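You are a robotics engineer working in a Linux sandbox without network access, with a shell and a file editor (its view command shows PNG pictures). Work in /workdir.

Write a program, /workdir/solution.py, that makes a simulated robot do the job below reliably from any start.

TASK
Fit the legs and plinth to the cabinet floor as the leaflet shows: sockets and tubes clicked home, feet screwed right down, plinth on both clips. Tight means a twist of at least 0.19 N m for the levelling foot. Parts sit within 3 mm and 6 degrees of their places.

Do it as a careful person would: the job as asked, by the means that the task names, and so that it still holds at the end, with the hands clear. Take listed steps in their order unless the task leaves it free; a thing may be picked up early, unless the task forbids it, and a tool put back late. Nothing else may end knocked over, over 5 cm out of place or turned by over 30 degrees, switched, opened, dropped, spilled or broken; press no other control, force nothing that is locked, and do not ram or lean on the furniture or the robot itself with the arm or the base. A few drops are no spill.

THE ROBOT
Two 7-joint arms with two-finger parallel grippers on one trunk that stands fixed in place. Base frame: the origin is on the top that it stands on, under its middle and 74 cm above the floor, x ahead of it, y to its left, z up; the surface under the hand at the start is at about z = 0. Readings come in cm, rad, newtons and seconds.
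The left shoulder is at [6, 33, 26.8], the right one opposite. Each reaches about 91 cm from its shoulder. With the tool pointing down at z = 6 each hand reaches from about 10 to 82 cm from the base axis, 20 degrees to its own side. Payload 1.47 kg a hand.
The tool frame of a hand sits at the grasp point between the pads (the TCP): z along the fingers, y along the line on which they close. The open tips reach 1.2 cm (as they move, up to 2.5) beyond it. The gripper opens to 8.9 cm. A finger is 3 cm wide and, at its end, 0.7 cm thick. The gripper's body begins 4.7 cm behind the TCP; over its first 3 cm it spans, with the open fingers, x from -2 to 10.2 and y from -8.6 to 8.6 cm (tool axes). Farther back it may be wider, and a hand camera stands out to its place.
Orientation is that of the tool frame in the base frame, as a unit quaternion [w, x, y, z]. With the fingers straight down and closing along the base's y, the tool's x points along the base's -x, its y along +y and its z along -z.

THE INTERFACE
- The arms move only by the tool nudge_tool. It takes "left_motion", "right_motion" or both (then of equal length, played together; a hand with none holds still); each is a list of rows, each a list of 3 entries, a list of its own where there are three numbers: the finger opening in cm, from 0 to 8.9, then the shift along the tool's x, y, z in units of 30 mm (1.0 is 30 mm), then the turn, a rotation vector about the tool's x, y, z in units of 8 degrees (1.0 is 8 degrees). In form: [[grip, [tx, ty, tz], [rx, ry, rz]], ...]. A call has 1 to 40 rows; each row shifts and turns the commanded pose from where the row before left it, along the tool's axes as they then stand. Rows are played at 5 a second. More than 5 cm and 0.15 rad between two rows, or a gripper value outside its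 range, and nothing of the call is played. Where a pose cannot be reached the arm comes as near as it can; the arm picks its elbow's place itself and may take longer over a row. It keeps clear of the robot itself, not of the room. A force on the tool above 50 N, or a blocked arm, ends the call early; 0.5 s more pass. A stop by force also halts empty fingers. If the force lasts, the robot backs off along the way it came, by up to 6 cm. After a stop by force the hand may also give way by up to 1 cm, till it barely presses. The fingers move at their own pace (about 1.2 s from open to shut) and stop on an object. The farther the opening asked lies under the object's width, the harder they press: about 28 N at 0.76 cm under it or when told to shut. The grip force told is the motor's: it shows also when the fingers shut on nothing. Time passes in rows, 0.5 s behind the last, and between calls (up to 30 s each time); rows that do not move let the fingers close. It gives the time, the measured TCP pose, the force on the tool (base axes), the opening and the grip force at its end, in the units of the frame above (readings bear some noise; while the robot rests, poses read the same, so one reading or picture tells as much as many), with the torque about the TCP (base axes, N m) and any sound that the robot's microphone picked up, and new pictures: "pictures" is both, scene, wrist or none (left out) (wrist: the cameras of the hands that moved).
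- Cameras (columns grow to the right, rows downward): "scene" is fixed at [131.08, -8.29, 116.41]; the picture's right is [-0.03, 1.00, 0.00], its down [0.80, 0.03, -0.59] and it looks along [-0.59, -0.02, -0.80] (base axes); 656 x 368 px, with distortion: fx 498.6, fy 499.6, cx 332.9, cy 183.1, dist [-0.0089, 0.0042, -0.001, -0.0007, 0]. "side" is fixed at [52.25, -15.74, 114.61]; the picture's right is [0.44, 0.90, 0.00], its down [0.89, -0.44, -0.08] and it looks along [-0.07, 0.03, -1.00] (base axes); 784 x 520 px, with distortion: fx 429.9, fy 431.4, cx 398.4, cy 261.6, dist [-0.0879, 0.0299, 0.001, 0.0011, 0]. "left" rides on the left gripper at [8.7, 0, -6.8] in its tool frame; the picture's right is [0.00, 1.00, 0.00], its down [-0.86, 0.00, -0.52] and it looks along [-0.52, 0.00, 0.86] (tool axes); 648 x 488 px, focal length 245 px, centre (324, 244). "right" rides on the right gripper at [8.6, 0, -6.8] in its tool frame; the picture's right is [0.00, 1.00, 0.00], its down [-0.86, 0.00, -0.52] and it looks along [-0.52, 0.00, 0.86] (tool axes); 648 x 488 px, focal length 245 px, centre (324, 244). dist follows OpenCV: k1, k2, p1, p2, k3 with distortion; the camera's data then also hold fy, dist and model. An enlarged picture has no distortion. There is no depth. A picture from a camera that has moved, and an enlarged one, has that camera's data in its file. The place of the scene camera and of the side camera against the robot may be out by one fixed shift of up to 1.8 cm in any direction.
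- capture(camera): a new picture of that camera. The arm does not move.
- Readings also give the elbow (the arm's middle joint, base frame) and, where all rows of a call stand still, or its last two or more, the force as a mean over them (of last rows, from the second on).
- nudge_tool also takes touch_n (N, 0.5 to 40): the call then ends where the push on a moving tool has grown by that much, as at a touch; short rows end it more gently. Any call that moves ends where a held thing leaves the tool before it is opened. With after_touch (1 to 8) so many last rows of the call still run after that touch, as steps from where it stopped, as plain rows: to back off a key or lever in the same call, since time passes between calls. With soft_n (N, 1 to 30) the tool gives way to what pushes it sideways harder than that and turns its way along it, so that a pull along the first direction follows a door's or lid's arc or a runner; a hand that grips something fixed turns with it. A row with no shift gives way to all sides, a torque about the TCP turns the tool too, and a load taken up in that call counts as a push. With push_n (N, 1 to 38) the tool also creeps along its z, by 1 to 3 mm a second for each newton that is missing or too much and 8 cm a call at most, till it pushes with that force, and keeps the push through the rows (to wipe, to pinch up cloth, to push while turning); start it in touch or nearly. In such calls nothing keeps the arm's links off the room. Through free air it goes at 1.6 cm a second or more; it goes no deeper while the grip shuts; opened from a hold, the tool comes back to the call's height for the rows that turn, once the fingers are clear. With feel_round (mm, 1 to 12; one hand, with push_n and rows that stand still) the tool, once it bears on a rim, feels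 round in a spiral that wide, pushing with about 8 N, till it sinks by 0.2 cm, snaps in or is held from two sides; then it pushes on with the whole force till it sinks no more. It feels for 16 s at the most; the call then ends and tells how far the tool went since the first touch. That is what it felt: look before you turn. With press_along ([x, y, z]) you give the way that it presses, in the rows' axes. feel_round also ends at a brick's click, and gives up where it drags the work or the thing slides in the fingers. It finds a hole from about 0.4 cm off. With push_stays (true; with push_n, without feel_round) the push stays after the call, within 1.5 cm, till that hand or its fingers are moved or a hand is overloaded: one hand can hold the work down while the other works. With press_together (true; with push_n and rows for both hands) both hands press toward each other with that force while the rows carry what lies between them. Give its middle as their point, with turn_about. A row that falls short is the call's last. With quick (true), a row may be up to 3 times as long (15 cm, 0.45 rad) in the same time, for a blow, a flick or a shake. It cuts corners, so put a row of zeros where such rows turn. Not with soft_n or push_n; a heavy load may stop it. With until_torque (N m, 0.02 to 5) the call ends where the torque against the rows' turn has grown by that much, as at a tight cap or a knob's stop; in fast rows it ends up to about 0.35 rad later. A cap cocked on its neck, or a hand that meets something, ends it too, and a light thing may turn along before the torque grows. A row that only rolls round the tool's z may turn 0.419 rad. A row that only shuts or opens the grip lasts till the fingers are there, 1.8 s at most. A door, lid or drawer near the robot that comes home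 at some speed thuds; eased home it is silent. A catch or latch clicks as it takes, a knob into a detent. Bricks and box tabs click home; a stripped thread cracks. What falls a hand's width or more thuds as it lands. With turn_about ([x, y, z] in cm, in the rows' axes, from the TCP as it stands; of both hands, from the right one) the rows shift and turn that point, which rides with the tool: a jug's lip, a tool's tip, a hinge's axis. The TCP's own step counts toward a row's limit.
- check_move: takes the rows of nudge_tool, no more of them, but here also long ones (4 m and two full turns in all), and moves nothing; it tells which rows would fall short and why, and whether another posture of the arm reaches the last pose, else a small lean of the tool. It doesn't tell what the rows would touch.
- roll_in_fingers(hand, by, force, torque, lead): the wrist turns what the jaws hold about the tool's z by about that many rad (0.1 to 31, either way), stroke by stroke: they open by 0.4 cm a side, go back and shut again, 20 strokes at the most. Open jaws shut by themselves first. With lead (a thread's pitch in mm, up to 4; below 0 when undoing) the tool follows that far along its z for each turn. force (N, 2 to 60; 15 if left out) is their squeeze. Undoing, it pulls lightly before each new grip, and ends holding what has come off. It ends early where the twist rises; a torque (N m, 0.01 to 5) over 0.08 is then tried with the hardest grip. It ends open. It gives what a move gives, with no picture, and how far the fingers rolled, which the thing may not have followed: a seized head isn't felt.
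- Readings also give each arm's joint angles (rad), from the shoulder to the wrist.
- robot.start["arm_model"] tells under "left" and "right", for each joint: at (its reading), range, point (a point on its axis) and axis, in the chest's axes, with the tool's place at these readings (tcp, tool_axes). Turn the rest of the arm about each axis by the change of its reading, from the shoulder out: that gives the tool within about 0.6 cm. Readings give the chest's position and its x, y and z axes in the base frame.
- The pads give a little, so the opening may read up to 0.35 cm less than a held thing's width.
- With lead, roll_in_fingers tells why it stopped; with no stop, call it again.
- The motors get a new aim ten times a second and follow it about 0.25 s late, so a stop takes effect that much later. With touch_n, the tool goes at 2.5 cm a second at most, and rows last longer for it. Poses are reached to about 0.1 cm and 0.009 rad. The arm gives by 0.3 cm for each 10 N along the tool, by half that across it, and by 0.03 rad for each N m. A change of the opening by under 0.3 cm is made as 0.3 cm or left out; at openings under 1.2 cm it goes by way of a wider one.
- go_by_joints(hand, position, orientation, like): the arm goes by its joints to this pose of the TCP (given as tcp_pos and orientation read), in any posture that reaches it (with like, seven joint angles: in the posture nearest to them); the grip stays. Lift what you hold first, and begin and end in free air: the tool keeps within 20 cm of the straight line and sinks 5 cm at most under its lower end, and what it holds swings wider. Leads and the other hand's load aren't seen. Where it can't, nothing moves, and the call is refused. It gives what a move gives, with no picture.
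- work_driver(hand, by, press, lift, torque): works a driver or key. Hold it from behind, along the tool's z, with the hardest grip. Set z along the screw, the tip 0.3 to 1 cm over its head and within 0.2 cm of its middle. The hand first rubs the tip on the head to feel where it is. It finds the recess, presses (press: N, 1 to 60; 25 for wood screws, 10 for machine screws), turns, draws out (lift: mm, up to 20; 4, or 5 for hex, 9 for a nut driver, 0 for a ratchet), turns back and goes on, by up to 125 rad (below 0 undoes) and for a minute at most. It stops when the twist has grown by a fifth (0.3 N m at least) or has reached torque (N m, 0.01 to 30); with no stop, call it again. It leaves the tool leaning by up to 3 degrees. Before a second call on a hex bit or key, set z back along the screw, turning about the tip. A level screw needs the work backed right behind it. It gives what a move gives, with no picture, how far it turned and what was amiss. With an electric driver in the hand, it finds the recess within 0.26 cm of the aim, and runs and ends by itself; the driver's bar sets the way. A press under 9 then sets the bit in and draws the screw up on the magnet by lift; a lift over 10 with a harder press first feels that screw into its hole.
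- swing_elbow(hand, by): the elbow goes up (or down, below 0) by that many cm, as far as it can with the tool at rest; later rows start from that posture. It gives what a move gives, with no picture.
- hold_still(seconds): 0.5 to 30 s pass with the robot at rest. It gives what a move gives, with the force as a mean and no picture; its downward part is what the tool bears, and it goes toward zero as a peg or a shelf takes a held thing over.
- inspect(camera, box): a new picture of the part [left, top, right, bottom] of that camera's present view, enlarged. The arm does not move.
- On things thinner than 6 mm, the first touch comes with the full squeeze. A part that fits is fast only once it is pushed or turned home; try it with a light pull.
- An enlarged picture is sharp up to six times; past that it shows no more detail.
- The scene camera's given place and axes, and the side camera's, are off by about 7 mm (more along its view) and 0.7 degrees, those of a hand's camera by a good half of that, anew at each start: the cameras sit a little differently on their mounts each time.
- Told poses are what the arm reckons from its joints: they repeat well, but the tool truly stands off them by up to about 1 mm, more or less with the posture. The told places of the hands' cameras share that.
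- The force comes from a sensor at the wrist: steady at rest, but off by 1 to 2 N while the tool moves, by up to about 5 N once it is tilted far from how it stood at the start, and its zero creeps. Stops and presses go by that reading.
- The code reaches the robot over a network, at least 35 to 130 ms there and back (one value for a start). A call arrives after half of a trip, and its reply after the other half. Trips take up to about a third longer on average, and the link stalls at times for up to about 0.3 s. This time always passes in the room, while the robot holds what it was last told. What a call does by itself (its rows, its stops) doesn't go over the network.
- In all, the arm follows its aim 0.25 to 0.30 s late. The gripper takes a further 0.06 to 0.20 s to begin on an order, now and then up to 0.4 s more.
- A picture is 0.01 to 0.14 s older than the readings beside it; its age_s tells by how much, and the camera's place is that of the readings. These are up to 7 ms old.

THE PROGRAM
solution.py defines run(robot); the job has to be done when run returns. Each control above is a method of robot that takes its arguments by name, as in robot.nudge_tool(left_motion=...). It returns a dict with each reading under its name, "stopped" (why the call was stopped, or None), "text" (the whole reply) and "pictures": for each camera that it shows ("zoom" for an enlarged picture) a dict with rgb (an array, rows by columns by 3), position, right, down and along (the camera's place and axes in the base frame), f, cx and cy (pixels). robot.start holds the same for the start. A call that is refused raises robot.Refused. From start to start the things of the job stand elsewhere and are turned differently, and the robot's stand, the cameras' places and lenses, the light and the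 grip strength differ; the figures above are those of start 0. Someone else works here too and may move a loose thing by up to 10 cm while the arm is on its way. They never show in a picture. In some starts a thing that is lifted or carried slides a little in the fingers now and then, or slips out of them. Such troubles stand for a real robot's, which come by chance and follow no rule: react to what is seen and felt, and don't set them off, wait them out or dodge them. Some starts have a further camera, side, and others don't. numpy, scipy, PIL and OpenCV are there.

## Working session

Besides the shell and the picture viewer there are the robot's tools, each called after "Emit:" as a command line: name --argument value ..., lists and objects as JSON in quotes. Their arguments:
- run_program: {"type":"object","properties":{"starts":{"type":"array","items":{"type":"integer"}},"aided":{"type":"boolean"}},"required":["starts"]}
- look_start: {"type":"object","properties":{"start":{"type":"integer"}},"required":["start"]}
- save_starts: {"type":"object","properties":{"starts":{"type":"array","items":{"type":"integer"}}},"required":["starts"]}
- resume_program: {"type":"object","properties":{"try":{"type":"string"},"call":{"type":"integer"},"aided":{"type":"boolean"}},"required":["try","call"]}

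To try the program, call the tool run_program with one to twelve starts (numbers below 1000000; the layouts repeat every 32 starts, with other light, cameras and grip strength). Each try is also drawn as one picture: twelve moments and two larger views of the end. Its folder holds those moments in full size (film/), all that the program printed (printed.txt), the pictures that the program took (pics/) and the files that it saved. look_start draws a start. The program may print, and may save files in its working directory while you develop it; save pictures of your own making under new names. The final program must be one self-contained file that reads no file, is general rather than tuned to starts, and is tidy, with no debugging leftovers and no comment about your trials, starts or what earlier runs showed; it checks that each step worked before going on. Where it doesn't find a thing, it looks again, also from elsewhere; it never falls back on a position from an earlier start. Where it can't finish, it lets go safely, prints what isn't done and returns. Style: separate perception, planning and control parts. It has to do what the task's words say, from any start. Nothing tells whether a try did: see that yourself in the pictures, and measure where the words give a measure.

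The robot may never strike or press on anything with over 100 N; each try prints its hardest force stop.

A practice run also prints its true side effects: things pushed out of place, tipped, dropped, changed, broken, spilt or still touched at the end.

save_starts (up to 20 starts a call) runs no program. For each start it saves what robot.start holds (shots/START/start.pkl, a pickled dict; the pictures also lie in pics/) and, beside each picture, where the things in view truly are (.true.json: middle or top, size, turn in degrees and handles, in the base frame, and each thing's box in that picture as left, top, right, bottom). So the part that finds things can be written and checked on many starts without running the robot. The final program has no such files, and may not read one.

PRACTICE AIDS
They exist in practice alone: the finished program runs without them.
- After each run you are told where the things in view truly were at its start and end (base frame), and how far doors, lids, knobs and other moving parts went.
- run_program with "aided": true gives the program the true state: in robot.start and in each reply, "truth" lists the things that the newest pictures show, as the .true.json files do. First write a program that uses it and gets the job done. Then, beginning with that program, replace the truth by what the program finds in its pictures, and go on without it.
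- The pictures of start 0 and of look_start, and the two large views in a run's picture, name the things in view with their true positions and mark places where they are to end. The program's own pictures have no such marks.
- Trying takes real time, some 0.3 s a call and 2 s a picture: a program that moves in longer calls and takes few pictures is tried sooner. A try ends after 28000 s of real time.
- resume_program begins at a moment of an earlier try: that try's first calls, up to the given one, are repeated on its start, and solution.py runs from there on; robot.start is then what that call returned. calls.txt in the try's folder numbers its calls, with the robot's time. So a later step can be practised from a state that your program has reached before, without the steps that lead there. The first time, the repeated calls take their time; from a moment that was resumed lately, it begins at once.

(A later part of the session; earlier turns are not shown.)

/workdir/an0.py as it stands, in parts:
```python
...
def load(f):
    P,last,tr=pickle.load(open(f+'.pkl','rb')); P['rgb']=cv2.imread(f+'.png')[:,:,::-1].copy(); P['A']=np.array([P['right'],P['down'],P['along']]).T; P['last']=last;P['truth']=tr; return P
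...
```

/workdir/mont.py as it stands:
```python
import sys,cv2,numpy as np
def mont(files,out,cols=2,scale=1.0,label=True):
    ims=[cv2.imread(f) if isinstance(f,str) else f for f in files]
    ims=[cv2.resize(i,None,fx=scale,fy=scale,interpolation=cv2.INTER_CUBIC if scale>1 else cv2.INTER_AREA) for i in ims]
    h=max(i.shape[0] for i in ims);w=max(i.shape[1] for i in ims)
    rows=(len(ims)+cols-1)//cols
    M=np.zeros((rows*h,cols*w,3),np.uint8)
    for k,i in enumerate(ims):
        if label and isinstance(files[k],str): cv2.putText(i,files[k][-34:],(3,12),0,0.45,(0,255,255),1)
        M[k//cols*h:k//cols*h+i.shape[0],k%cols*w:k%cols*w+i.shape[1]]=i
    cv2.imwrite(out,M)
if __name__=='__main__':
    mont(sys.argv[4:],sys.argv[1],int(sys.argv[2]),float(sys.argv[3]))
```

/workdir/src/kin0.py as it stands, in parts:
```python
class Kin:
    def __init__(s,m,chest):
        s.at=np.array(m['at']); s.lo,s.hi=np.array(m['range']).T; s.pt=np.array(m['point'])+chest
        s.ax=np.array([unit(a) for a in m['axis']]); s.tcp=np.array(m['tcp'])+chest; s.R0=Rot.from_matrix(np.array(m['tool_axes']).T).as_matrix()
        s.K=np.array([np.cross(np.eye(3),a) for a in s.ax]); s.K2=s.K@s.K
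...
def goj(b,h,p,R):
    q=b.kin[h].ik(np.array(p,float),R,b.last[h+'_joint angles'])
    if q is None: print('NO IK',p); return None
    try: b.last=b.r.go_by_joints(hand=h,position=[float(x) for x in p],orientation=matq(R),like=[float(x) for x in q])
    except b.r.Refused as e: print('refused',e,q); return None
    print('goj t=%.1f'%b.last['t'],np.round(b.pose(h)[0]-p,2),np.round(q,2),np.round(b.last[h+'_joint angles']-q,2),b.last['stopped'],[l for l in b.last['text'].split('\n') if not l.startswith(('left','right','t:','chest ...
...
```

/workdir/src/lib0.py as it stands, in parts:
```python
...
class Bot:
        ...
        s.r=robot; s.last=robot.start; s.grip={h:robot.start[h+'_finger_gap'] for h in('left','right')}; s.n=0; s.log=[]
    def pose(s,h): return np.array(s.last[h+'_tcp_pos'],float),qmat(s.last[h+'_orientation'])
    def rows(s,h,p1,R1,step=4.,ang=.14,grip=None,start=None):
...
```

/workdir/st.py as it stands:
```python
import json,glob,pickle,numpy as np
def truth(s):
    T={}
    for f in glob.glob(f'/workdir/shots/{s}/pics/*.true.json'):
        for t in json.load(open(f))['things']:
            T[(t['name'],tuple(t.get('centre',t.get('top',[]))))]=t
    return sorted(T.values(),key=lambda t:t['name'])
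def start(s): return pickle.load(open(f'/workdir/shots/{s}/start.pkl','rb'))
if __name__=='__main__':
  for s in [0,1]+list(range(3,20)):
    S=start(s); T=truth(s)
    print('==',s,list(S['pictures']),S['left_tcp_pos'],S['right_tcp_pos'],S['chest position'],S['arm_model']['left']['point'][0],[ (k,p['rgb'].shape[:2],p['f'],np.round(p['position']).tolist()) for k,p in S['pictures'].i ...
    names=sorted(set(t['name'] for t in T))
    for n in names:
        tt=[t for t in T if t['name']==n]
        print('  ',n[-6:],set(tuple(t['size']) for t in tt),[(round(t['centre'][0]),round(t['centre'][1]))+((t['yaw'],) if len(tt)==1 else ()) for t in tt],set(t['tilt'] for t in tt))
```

```bash
cd /workdir; d=$(ls -d runs/*|tail -1); grep -v "^goj.*None \[\]" $d/printed.txt | grep -v "^move.*stop  \[\]" | sed 's/the force on the tool changed by as much as was asked.*l \[/touch [/' | cut -c1-330 | head -70; python3 mont.py tmp/m.png 4 0.7 $d/k.png $d/k2.png $d/f[01].png
```

```text
grip t=199.4 [24.99, 29.99, 24.98] F [-0.1, 0.1, 0.7] T [-0.02, 0.0, 0.0] gap 5.47 0.1 stop  []
grip t=204.9 [32.75, 11.34, 3.15] F [-0.2, -0.3, 0.7] T [0.05, -0.02, 0.01] gap 3.97 27.7 stop  []
   TRUTH [([42.2, -23.5, 15.3], 134.0, 0, [13.4, 17.2])]
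move [ 43.23 -22.51   6.8 ] t=217.2 [43.25, -22.49, 8.14] F [-0.7, 1.3, 1.7] T [-0.07, -0.04, -0.01] gap 3.97 27.8 stop stopped in row 14 (left hand): touch []
   TRUTH [([42.2, -23.5, 6.9], 134.0, 0, [5.0, 8.8])]
grip t=218.7 [43.24, -22.47, 8.15] F [-0.3, 0.5, 0.7] T [-0.05, -0.04, 0.0] gap 4.99 0.0 stop  []
   TRUTH [([42.2, -23.5, 6.9], 134.0, 0, [5.0, 8.8])]
grip t=221.1 [43.18, -22.41, 19.78] F [-0.1, 0.1, 0.1] T [-0.01, -0.01, -0.01] gap 5.47 0.0 stop  []
NO IK [ 7.42444923 19.5019426  10.        ]
left hand would fall short: row 14, 15 (row 14: the arm would meet the robot's body; short by 2.5 cm and 0.087 rad; another posture of the arm reaches the last pose)
grip t=225.8 [50.01, -35.0, 30.06] F [-0.3, 0.2, 0.2] T [-0.02, -0.04, 0.0] gap 6.96 0.1 stop  []
grip t=237.2 [55.14, -37.79, 5.8] F [-0.1, 0.0, 0.5] T [-0.02, -0.01, 0.0] gap 5.52 25.4 stop  []
   TRUTH [([43.3, -22.6, 15.6], 20.0, 0, [13.2, 18.1])]
move [ 43.23 -22.5   16.  ] t=244.5 [43.14, -22.5, 18.14] F [-0.5, -0.2, 0.7] T [0.12, 0.03, -0.01] gap 5.52 25.8 stop stopped in row 7 (right hand): touch []
   TRUTH [([43.2, -22.5, 14.8], 20.0, 0, [12.3, 17.2])]
turn t=246.7 [43.24, -22.48, 18.0] F [-1.5, -0.6, 4.4] T [0.0, 0.09, 0.05] gap 5.52 25.5 stop  []
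turn t=249.2 [43.2, -22.53, 17.86] F [-1.8, -0.9, 4.7] T [0.02, 0.09, 0.04] gap 5.52 25.6 stop  []
   TRUTH [([43.2, -22.5, 14.5], 55.0, 0, [12.1, 17.0])]
grip t=251.3 [43.18, -22.53, 17.86] F [0.2, 0.1, 0.1] T [-0.02, 0.03, 0.01] gap 6.8 0.0 stop  []
grip t=256.3 [43.24, -22.49, 17.72] F [-0.2, -0.2, 0.7] T [-0.02, -0.02, 0.01] gap 5.57 26.3 stop  []
turn t=258.5 [43.18, -22.5, 17.57] F [-2.7, -1.9, 4.7] T [-0.08, -0.03, 0.04] gap 5.57 26.3 stop  []
turn t=260.7 [43.22, -22.47, 17.45] F [-0.1, -0.2, 3.8] T [-0.06, 0.05, 0.05] gap 5.57 26.2 stop  []
   TRUTH [([43.2, -22.5, 14.2], 90.0, 0, [11.8, 16.7])]
grip t=262.2 [43.17, -22.46, 17.2] F [0.1, 0.4, 0.2] T [-0.05, 0.0, 0.0] gap 6.85 0.0 stop  []
grip t=267.2 [43.18, -22.47, 17.23] F [0.0, 0.0, 0.6] T [-0.04, 0.0, 0.01] gap 5.57 24.5 stop  []
turn t=269.4 [43.2, -22.52, 17.07] F [-2.7, -1.1, 5.0] T [-0.06, 0.02, 0.02] gap 5.57 24.1 stop  []
turn t=271.6 [43.25, -22.48, 16.96] F [-2.1, -0.3, 5.1] T [-0.09, 0.04, 0.04] gap 5.57 24.0 stop  []
   TRUTH [([43.2, -22.5, 14.0], 125.0, 0, [11.5, 16.4])]
grip t=273.5 [43.24, -22.48, 16.96] F [0.1, 0.5, 0.2] T [-0.07, 0.01, 0.0] gap 6.8 0.0 stop  []
grip t=278.5 [43.2, -22.47, 16.72] F [-0.1, -0.2, 0.8] T [-0.06, -0.03, 0.03] gap 5.52 24.7 stop  []
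turn t=280.4 [43.18, -22.51, 16.58] F [0.1, 2.4, 0.3] T [0.06, -0.04, -0.16] gap 5.57 25.1 stop stopped in row 6 (right hand): the torque grew by the amount asked; the commanded pose is now the measured one []
   TRUTH [([43.2, -22.5, 13.9], 39.0, 0, [11.4, 16.4])]
stopped in row 6 (right hand): the torque grew by the amount asked; the commanded pose is now the measured one
grip t=281.5 [43.18, -22.51, 16.58] F [0.1, 2.6, 0.0] T [0.03, -0.03, 0.0] gap 5.57 25.3 stop  []
grip t=282.9 [43.18, -22.52, 16.58] F [-0.3, 0.3, 0.1] T [-0.03, -0.04, 0.0] gap 7.01 0.1 stop  []
   TRUTH [([43.2, -22.5, 13.9], 39.0, 0, [11.4, 16.3])]
   TRUTH [([43.2, -22.5, 7.6], -94.0, 0, [2.4, 12.8]), ([29.1, -8.3, 7.6], -105.0, 0, [2.4, 12.8])]
grip t=285.0 [43.25, -22.49, 24.03] F [0.0, 0.3, -0.1] T [-0.03, 0.0, 0.0] gap 7.01 0.1 stop  []
grip t=292.2 [43.14, -41.14, 5.84] F [-0.2, 0.1, 0.9] T [-0.03, -0.01, 0.01] gap 5.52 24.1 stop  []
   TRUTH [([43.2, -22.5, 13.9], 39.0, 0, [11.4, 16.3]), ([29.1, -8.3, 15.6], -153.0, 0, [13.1, 18.0])]
move [29.06 -8.38 15.98] t=302.6 [29.06, -8.39, 18.14] F [0.5, 1.6, -2.1] T [-0.02, -0.02, 0.03] gap 5.52 24.1 stop stopped in row 8 (right hand): touch []
   TRUTH [([43.2, -22.5, 13.9], 39.0, 0, [11.4, 16.3]), ([29.1, -8.4, 14.8], -152.0, 0, [12.3, 17.2])]
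roll t=375.7 [29.11, -8.39, 17.45] F [-0.2, 0.4, 0.1] T [-0.05, -0.03, 0.0] gap 6.8 0.1 stop the twist at the wrist rose to the torque asked for ['fingers rolled: 18.972', 'strokes: 8']
   TRUTH [([43.2, -22.5, 13.9], 39.0, 0, [11.4, 16.3]), ([29.1, -8.3, 13.9], -169.0, 0, [11.4, 16.3])]
roll t=387.9 [29.12, -8.36, 17.47] F [-0.1, 0.4, -0.1] T [-0.04, -0.02, 0.0] gap 6.88 0.0 stop the twist at the wrist rose to the torque asked for ['fingers rolled: 0.017', 'strokes: 2']
   TRUTH [([43.2, -22.5, 13.9], 39.0, 0, [11.4, 16.3]), ([29.1, -8.3, 13.9], -173.0, 0, [11.4, 16.3])]
grip t=389.0 [29.12, -8.36, 17.47] F [-0.3, 0.4, -0.1] T [-0.05, -0.03, 0.0] gap 6.88 0.2 stop  []
   TRUTH [([43.2, -22.5, 13.9], 39.0, 0, [11.4, 16.3]), ([29.1, -8.3, 13.9], -173.0, 0, [11.4, 16.3])]
   TRUTH [([43.2, -22.5, 7.6], -94.0, 0, [2.4, 12.8]), ([29.1, -8.3, 7.6], -105.0, 0, [2.4, 12.8])]
```

View /workdir/tmp/m.png

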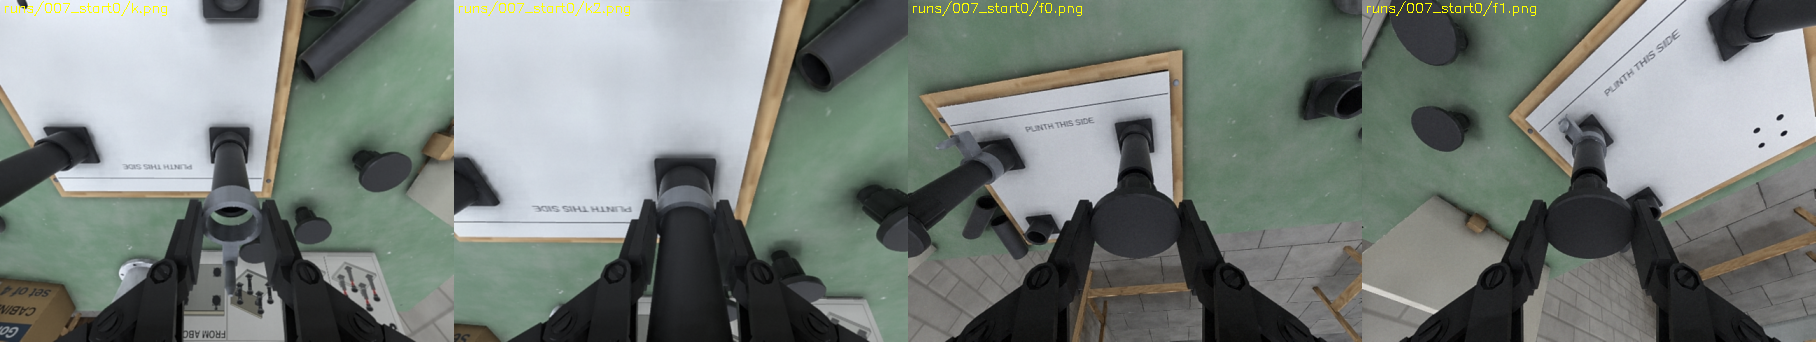

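```bash
cd /workdir
cat > src/p1_base.py <<'E'
"""Fit four legs and a plinth to a cabinet floor with a two-armed robot.

The file has four parts: the shapes of the things, perception, planning and control.
Lengths are in cm, angles in rad; a pose is a 4 x 4 matrix in the base frame.
"""
import itertools
from dataclasses import dataclass, field
from functools import cached_property, lru_cache

import cv2
import numpy as np
from scipy import ndimage
from scipy.optimize import least_squares
from scipy.spatial.transform import Rotation

# ======================================================================================
# Geometry and the shapes of the things
# ======================================================================================

X, Y, Z = np.eye(3)
HANDS = ("left", "right")
rad = np.radians


class Setback(Exception):
    """A step did not work out; the message says what was seen or felt."""


def unit(v):
    return v / (np.linalg.norm(v, axis=-1, keepdims=True) + 1e-12)


def pose(position=(0, 0, 0), rotation=np.eye(3)):
    position, rotation = np.asarray(position, float), np.asarray(rotation, float)
    T = np.zeros(np.broadcast_shapes(position.shape[:-1], rotation.shape[:-2]) + (4, 4))
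    T[..., :3, :3], T[..., :3, 3], T[..., 3, 3] = rotation, position, 1
    return T


def turn(axis, angle):
    """The pose (or poses, for many angles) that turns about an axis through the origin."""
    angle = np.asarray(angle, float)[..., None, None]
    K = np.cross(np.eye(3), axis)
    return pose(rotation=np.eye(3) + np.sin(angle) * K + (1 - np.cos(angle)) * (K @ K))


def inverse(T):
    Rt = np.swapaxes(T[..., :3, :3], -1, -2)
    return pose(-(Rt @ T[..., :3, 3:])[..., 0], Rt)


def apply(T, points):
    points = np.asarray(points, float)
    if points.ndim == 1:
        return T[..., :3, :3] @ points + T[..., :3, 3]
    return points @ np.swapaxes(T[..., :3, :3], -1, -2) + T[..., None, :3, 3]


def raised(T, height):
    return pose(np.multiply.outer(height, Z)) @ T


def rotation_between(A, B):
    """The rotation vector from pose A to pose B, in A's axes."""
    return Rotation.from_matrix(A[:3, :3].T @ B[:3, :3]).as_rotvec()


def distance(A, B):
    return np.linalg.norm(A[..., :3, 3] - B[..., :3, 3], axis=-1)


def lean(T):
    """The angle between a pose's z axis and the upright."""
    return np.arccos(np.clip(T[..., 2, 2], -1, 1))


def heading(T):
    return np.arctan2(T[..., 1, 0], T[..., 0, 0])


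DOWN = turn(Y, np.pi)


@dataclass(frozen=True)
class Prism:
    """A box with rounded upright corners and bevelled rims; a cylinder is a special case."""
    x: tuple
    y: tuple
    z: tuple
    radius: float = 0.0
    bevel: float = 0.0

    @cached_property
    def centre(self):
        return np.mean([self.x, self.y, self.z], axis=1)

    @cached_property
    def half(self):
        return np.ptp([self.x, self.y, self.z], axis=1) / 2

    def ring(self, z, inset=0.0):
        count = 4 if self.radius == 0 else 16 if self.radius < 0.5 else 64
        angles = (np.arange(count) + 0.5) * 2 * np.pi / count
        outward = np.c_[np.cos(angles), np.sin(angles)]
        corner = max(self.radius, inset)
        xy = np.sign(outward) * (self.half[:2] - corner) + outward * (corner - inset)
        return np.c_[self.centre[:2] + xy, np.full(count, z)]

    @cached_property
    def vertices(self):
        low, high = sorted(self.z)
        levels = {(low, self.bevel), (low + self.bevel, 0), (high - self.bevel, 0), (high, self.bevel)}
        return np.vstack([self.ring(z, inset) for z, inset in sorted(levels)])

    def surface(self, spacing, inset=0.0):
        """Points on the side walls, about `spacing` apart."""
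        inset = min(inset, 0.9 * self.half.min())
        reach = self.half[2] - inset
        loop = self.ring(0, inset)
        loop = np.vstack([loop, loop[:1]])
        along = np.r_[0, np.cumsum(np.linalg.norm(np.diff(loop, axis=0), axis=1))]
        breaks = along if self.radius < 0.5 else along[[0, -1]]
        stops = np.concatenate([np.linspace(a, b, int((b - a) / spacing) + 1, endpoint=False)
                                for a, b in zip(breaks, breaks[1:])])
        loop = np.column_stack([np.interp(stops, along, c) for c in loop.T])
        heights = self.centre[2] + np.linspace(-reach, reach, int(2 * reach / spacing) + 2)
        return np.vstack([loop + z * Z for z in heights])


def cylinder(radius, low, high, at=(0, 0), bevel=0.0):
    return Prism((at[0] - radius, at[0] + radius), (at[1] - radius, at[1] + radius), (low, high), radius, bevel)


def block(length, width, low, high, radius=0.0, bevel=0.0):
    return Prism((-length / 2, length / 2), (-width / 2, width / 2), (low, high), radius, bevel)

E
cat > src/kin1.py <<'E'
class Kinematics:
    """One arm: joints that turn about z and y by turns. Planned postures keep the elbow up."""

    def __init__(self, model, chest):
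        points, axes = np.array(model["point"]) + chest, unit(np.array(model["axis"], float))
        self.low, self.high = np.array(model["range"]).T
        T, origins, signs = np.eye(4), [], []
        for point, axis, reading in zip(points, axes, model["at"]):
            origins.append(apply(T, point))
            signs.append(np.sign((T[:3, :3] @ axis).sum()))
            T = T @ pose(point) @ turn(axis, -reading) @ pose(-point)
        tool = T @ pose(np.array(model["tcp"]) + chest, np.array(model["tool_axes"]).T)
        self.signs, self.shoulder = np.array(signs), origins[1]
        self.upper_arm, self.forearm = origins[3] - origins[1], origins[5] - origins[3]
        self.hand, self.tool_turn = tool[:3, 3] - origins[5], turn(Z, heading(tool))

    def frames(self, joints):
        """The poses of the upper arm, the forearm, the wrist and the tool."""
        q = np.moveaxis(np.asarray(joints) * self.signs, -1, 0)
        upper = pose(self.shoulder) @ turn(Z, q[0]) @ turn(Y, q[1])
        fore = upper @ turn(Z, q[2]) @ pose(self.upper_arm) @ turn(Y, q[3])
        wrist = fore @ pose(self.forearm) @ turn(Z, q[4]) @ turn(Y, q[5])
        return upper, fore, wrist, wrist @ pose(self.hand) @ turn(Z, q[6]) @ self.tool_turn

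    def solve(self, tools):
        """Joint angles for a stack of tool poses, and which of them can be reached."""
        a, b = np.linalg.norm(self.upper_arm), np.linalg.norm(self.forearm)
        bend_a, bend_b = (np.arctan2(v[0], v[2]) for v in (self.upper_arm, self.forearm))
        wanted = tools @ self.tool_turn.T
        wrist = tools[:, :3, 3] - self.hand[2] * tools[:, :3, 2] - self.shoulder
        for _ in range(14):
            out, span = np.hypot(wrist[:, 0], wrist[:, 1]), np.linalg.norm(wrist, axis=1)
            elbow = np.arccos(np.clip((span ** 2 - a * a - b * b) / (2 * a * b), -1, 1))
            q1 = np.arctan2(wrist[:, 1], wrist[:, 0])
            q2 = np.arctan2(out, wrist[:, 2]) - np.arctan2(b * np.sin(elbow), a + b * np.cos(elbow)) - bend_a
            q4 = elbow + bend_a - bend_b
            fore = turn(Z, q1) @ turn(Y, q2 + q4)
            rest = np.swapaxes(fore, 1, 2) @ wanted
            q5, q6 = np.arctan2(rest[:, 1, 2], rest[:, 0, 2]), lean(rest)
            miss = tools[:, :3, 3] - self.shoulder - apply(fore @ turn(Z, q5) @ turn(Y, q6), self.hand) - wrist
            wrist = wrist + 0.8 * miss
        q7 = np.arctan2(rest[:, 2, 1], -rest[:, 2, 0])
        joints = np.column_stack([q1, q2, 0 * q1, q4, q5, q6, q7]) * self.signs
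        within = np.all((joints > self.low + 0.08) & (joints < self.high - 0.08), axis=1)
        return joints, within & (np.linalg.norm(miss, axis=1) < 0.1) & (elbow > 0.3) & (q6 > 0.3)
E
cat > t1.py <<'E'
exec(open('src/p1_base.py').read()); exec(open('src/kin1.py').read())
import st,pickle,glob,time
np.set_printoptions(precision=3,suppress=True,linewidth=170)
S=st.start(0)
K={h:Kinematics(S['arm_model'][h],np.array(S['chest position'])) for h in HANDS}
for h in HANDS: print({k:v if k!='tool_turn' else heading(v) for k,v in vars(K[h]).items()})
for f in ['runs/003_start0/c5','runs/003_start0/a3','runs/004_start0/r1','runs/004_start0/l3','runs/006_start0/i0','runs/006_start0/i1','runs/006_start0/t0']:
    L=pickle.load(open(f+'.pkl','rb'))[1]
    for h in HANDS:
        q=L[h+'_orientation'];T=pose(L[h+'_tcp_pos'],Rotation.from_quat([*q[1:],q[0]]).as_matrix())
        F=K[h].frames(L[h+'_joint angles'])[-1]
        print(f[-2:],h,F[:3,3]-T[:3,3],rotation_between(F,T),L[h+'_joint angles'],*K[h].solve(T[None]))
t=time.time();K[h].solve(np.repeat(T[None],2000,0));print(time.time()-t)
print([t for t in st.truth(8) if 'leaf' in t['name'] or 'board' in t['name']])
E
python3 t1.py; python3 - <<'E'
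import cv2,glob
from mont import mont
f=sorted(glob.glob('/workdir/runs/003_start0/film/*'));print(f[-3:],cv2.imread(f[-1]).shape)
a=cv2.imread('/workdir/runs/003_start0/film.png');print(a.shape)
cv2.imwrite('/workdir/tmp/m.png',a[a.shape[0]//2:])
E
```

```text
{'low': array([-3.054, -2.025, -3.054, -0.052, -3.054, -1.658, -3.054]), 'high': array([3.054, 2.059, 3.054, 3.159, 3.054, 3.107, 3.054]), 'signs': array([-1.,  1., -1.,  1., -1.,  1., -1.]), 'shoulder': array([ 5.97, 32.98, 26.82]), 'upper_arm': array([ 5.248, -0.002, 29.3  ]), 'forearm': array([-7.753,  0.005, 34.246]), 'hand': array([-7.607,  0.011, 24.685]), 'tool_turn': np.float64(-3.141462885339964)}
{'low': array([-3.054, -2.025, -3.054, -0.052, -3.054, -1.658, -3.054]), 'high': array([3.054, 2.059, 3.054, 3.159, 3.054, 3.107, 3.054]), 'signs': array([1., 1., 1., 1., 1., 1., 1.]), 'shoulder': array([  5.97, -33.02,  26.82]), 'upper_arm': array([ 5.25 ,  0.004, 29.305]), 'forearm': array([-7.753, -0.004, 34.252]), 'hand': array([-7.6  ,  0.005, 24.686]), 'tool_turn': np.float64(-3.1415149831353966)}
c5 left [-0.016 -0.035  0.023] [ 0.001 -0.002 -0.002] [1.691, -1.885, -1.504, 2.672, -1.831, 0.845, -2.958] [[ 0.374 -0.316  0.     2.654  1.773  0.586  0.946]] [ True]
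c5 right [-0.07  -0.017 -0.089] [ 0.001 -0.002 -0.   ] [1.679, -1.199, -1.023, 2.545, -0.915, 0.88, -2.972] [[ 0.435 -0.555  0.     2.573  0.684  0.726  2.139]] [ True]
a3 left [-0.034 -0.009  0.012] [-0. -0. -0.] [2.021, -2.023, -1.168, 2.716, -1.365, 1.932, -3.063] [[ 0.543 -0.518  0.     2.85   0.295  0.747  1.984]] [ True]
a3 right [ 0.026 -0.054  0.034] [-0.     0.001 -0.003] [0.466, -0.007, 0.099, 2.014, 0.0, 1.134, -2.574] [[ 0.566 -0.006  0.     2.014  0.     1.134 -2.575]] [ True]
r1 left [-0.017  0.006  0.047] [ 0.    -0.001  0.002] [-0.119, -1.042, 0.01, 2.59, 0.007, 1.59, 3.026] [[-0.101 -1.042 -0.     2.592 -0.002  1.588  3.037]] [False]
r1 right [-0.076 -0.016 -0.009] [ 0.002 -0.001  0.001] [0.548, -0.185, 0.021, 2.276, -0.188, 1.096, 1.883] [[ 0.569 -0.184  0.     2.275 -0.192  1.095  1.887]] [ True]
l3 left [-0.006  0.061 -0.071] [-0.001 -0.001 -0.001] [0.986, 0.339, -0.009, 1.641, -0.269, 1.225, 1.866] [[ 0.979  0.339  0.     1.639 -0.272  1.226  1.868]] [ True]
l3 right [-0.054 -0.04  -0.013] [-0.001  0.001  0.   ] [-0.204, 0.279, -0.016, 1.339, 0.003, 1.524, -0.22] [[-0.216  0.28  -0.     1.337 -0.002  1.524 -0.216]] [ True]
i0 left [-0.017  0.017  0.04 ] [-0.001  0.001  0.001] [0.178, -1.072, -0.012, 2.744, -0.014, 1.47, -1.222] [[ 0.16  -1.071  0.     2.745 -0.003  1.468 -1.236]] [ True]
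i0 right [-0.022 -0.016  0.008] [ 0.002 -0.     0.001] [0.271, -0.403, -0.129, 2.875, 1.564, 0.401, 1.065] [[ 0.138 -0.399  0.     2.874  1.587  0.448  1.063]] [ True]
i1 left [-0.017  0.017  0.03 ] [-0.001  0.001  0.001] [0.178, -1.072, -0.012, 2.744, -0.014, 1.47, -1.222] [[ 0.16  -1.071  0.     2.744 -0.003  1.469 -1.236]] [ True]
i1 right [-0.038 -0.042 -0.078] [-0.001 -0.003 -0.001] [0.771, -1.117, -0.002, 3.156, 0.538, 0.386, 2.445] [[ 0.797 -1.11   0.     3.148  0.506  0.374  2.494]] [False]
t0 left [-0.017  0.017  0.03 ] [ 0.001 -0.001  0.001] [0.178, -1.072, -0.012, 2.744, -0.014, 1.47, -1.222] [[ 0.162 -1.072  0.     2.745 -0.004  1.468 -1.234]] [ True]
t0 right [-0.051 -0.065 -0.034] [-0.    -0.001 -0.003] [-0.297, 0.929, 0.644, 1.59, 1.412, -0.155, -1.993] [[ 0.164  0.809  0.     1.594  1.752  0.189 -1.968]] [False]
0.015411376953125
[{'name': 'cabinet leaflet', 'centre': [36.9, -40.9, 13.3], 'size': [42.0, 19.3, 26.5], 'yaw': 140.0, 'tilt': 0, 'foot_top_z': [0.0, 26.5]}, {'name': 'plinth board', 'centre': [76.3, -33.2, 7.5], 'size': [29.8, 3.5, 14.2], 'yaw': 45.0, 'tilt': 0, 'foot_top_z': [0.4, 14.6], 'box': [0, 320, 88, 419]}]
['/workdir/runs/003_start0/film/09_18s.png', '/workdir/runs/003_start0/film/10_21s.png', '/workdir/runs/003_start0/film/11_21s.png'] (400, 640, 3)
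(1000, 1280, 3)
```

View /workdir/tmp/m.png

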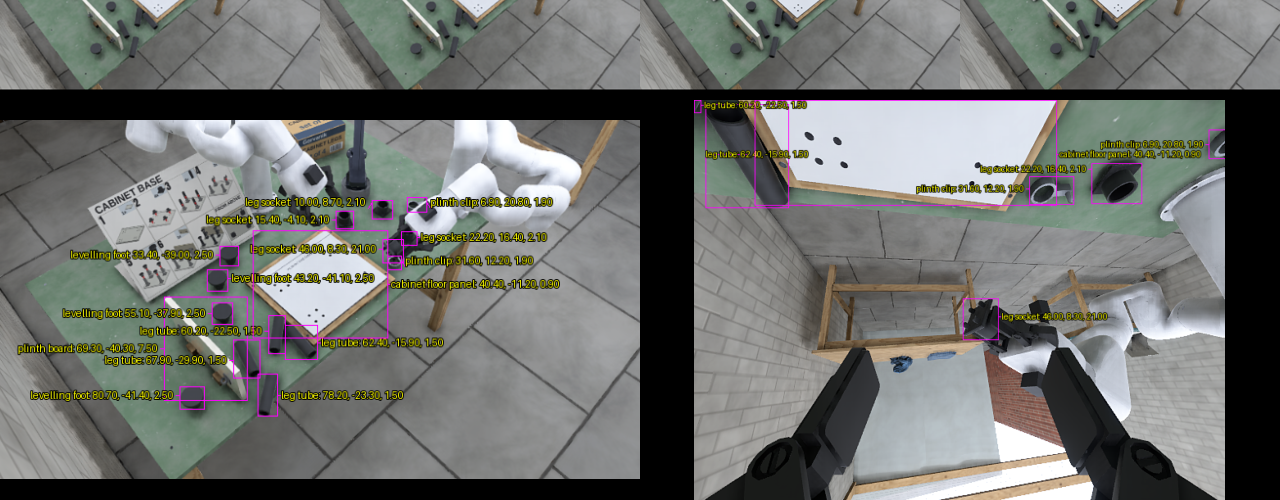

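```bash
cd /workdir; cat > t2.py <<'E'
exec(open('src/p1_base.py').read()); exec(open('src/kin1.py').read())
import st
from mont import mont
def pr(P,X):
    A=np.array([P['right'],P['down'],P['along']]);q=(np.atleast_2d(X)-P['position'])@A.T
    K=np.array([[P['f'],0,P['cx']],[0,P.get('fy',P['f']),P['cy']],[0,0,1.]])
    return cv2.projectPoints(q,np.zeros(3),np.zeros(3),K,np.array(P.get('dist',[0]*5),float))[0][:,0],P['f']/q[:,2]
ims=[]
for s,c in[(0,'side'),(7,'scene'),(13,'side'),(14,'scene'),(15,'scene'),(5,'side'),(8,'side'),(16,'scene'),(15,'side')]:
    S=st.start(s);P=S['pictures'][c];im=P['rgb'][:,:,::-1].copy()
    for h in HANDS:
        K=Kinematics(S['arm_model'][h],np.array(S['chest position']));q=np.array(S[h+'_joint angles']);u,f,w,t=K.frames(q)
        u3=u@turn(Z,q[2]*K.signs[2]);f5=f@pose(K.forearm)@turn(Z,q[4]*K.signs[4])
        for T,pts in[(u,[(0,0,0,5.5),(0,7,0,5.5),(0,6,8,5.5),(0,2,15,5.5),(0,0,21,5)]),(f,[(0,0,0,5.5),(0,-6.5,0,5),(-5,-5.5,4,5),(-7.75,-2,9,5),(-7.75,0,16,4.5)]),(f5,[(0,2,-12,4.5),(0,5,-6,4.5),(0,5.5,0,4.5)]),(w,[(0,0,0,4.5),(-7.6,0,0,4.5),(-7.6,0,6,4.2)])]:
            pts=np.array(pts);uv,k=pr(P,apply(T,pts[:,:3]))
            for a,r in zip(uv,k*pts[:,3]):
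                if r>0 and abs(a).max()<2000: cv2.circle(im,tuple(a.astype(int)),int(r),(0,0,255),1)
    b=[t for t in st.truth(s) if 'board' in t['name']][0]['centre']
    L=pose(np.array(b)+[36.9-76.3,-40.9+33.2,-7.5])@turn(Z,rad(140))
    uv,_=pr(P,apply(L,[(-21,-9.6,0),(21,-9.6,0),(21,9.6,26.5),(-21,9.6,26.5)]));cv2.polylines(im,[uv.astype(np.int32)],True,(255,0,0),1)
    ims.append(cv2.resize(im,None,fx=640/im.shape[1],fy=640/im.shape[1],interpolation=cv2.INTER_AREA))
mont(ims,'tmp/m.png',3)
E
python3 t2.py
```

```text
(no output)
```

View /workdir/tmp/m.png

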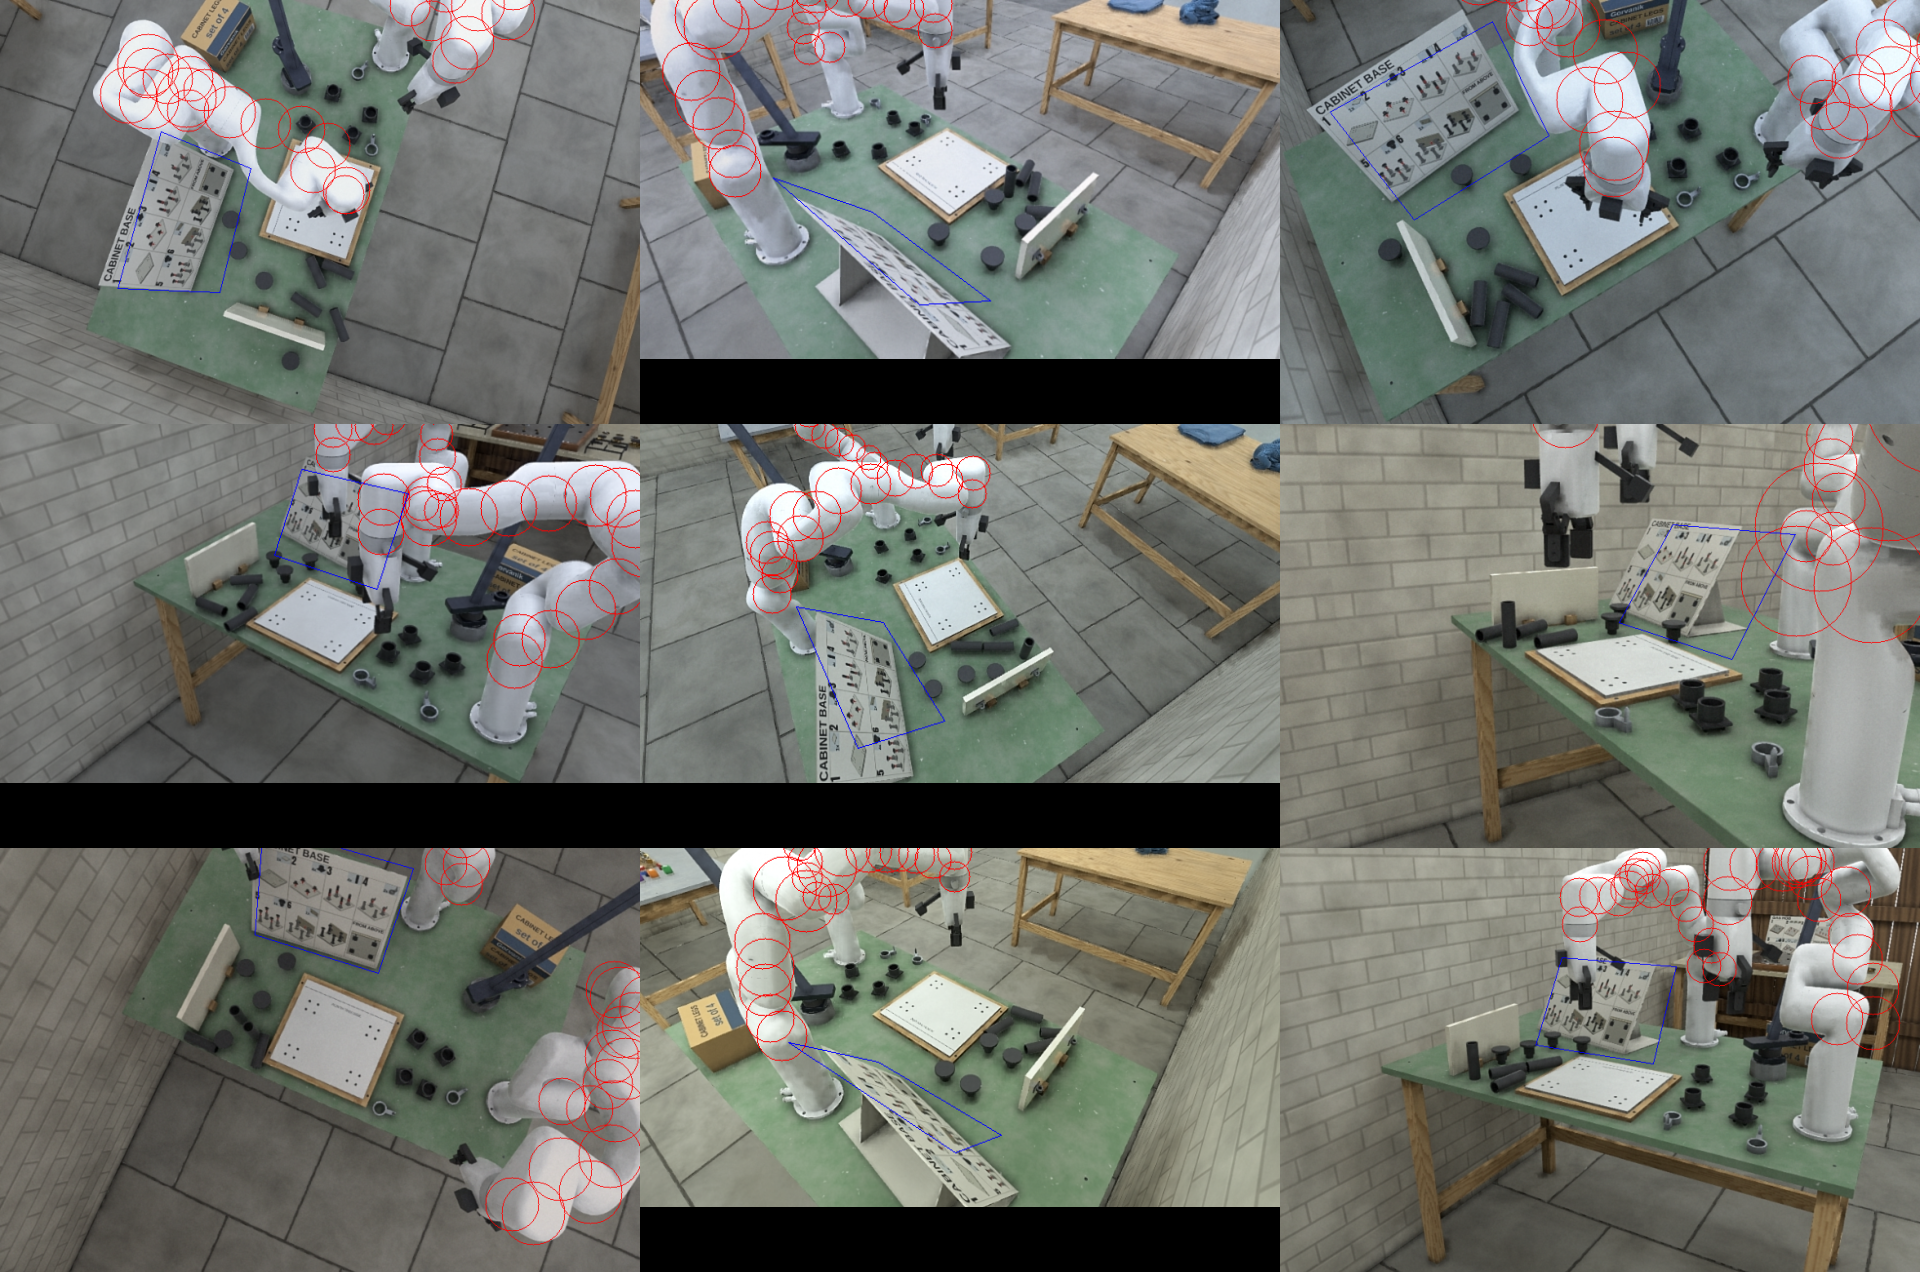

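```bash
cd /workdir; python3 - <<'E'
s=open('t2.py').read()
a=s.index("        for T,pts in[");b=s.index("            pts=np.array")
s=s[:a]+"        for T,pts in[(u,[(0,0,0,5.5),(0,-8,0,5.5),(0,-8,7,5.5),(0,-4,12,5.5),(0,0,17,5.5),(0,0,23,5.5)]),(f,[(0,-3,0,5.5),(0,-8,0,5.5),(0,4,0,5.5),(-4,-7,5,5.5),(-7.75,-3,10,5.5),(-7.75,0,16,5)]),(f5,[(0,0,-13,4.5),(0,-4,-8,4),(0,-7,-2,4.5)]),(w,[(0,-2,0,4.5),(0,3,0,4.5),(-7.6,0,-1,4.5),(-7.6,0,6,4.2)])]:\n"+s[b:]
s=s.replace("[(0,'side'),(7,'scene'),(13,'side'),(14,'scene'),(15,'scene'),(5,'side'),(8,'side'),(16,'scene'),(15,'side')]","[(0,'side'),(15,'side'),(6,'side'),(16,'side')]").replace("640","784").replace("'tmp/m.png',3","'tmp/m.png',2")
open('t2.py','w').write(s)
E
python3 t2.py
```

```text
(no output)
```

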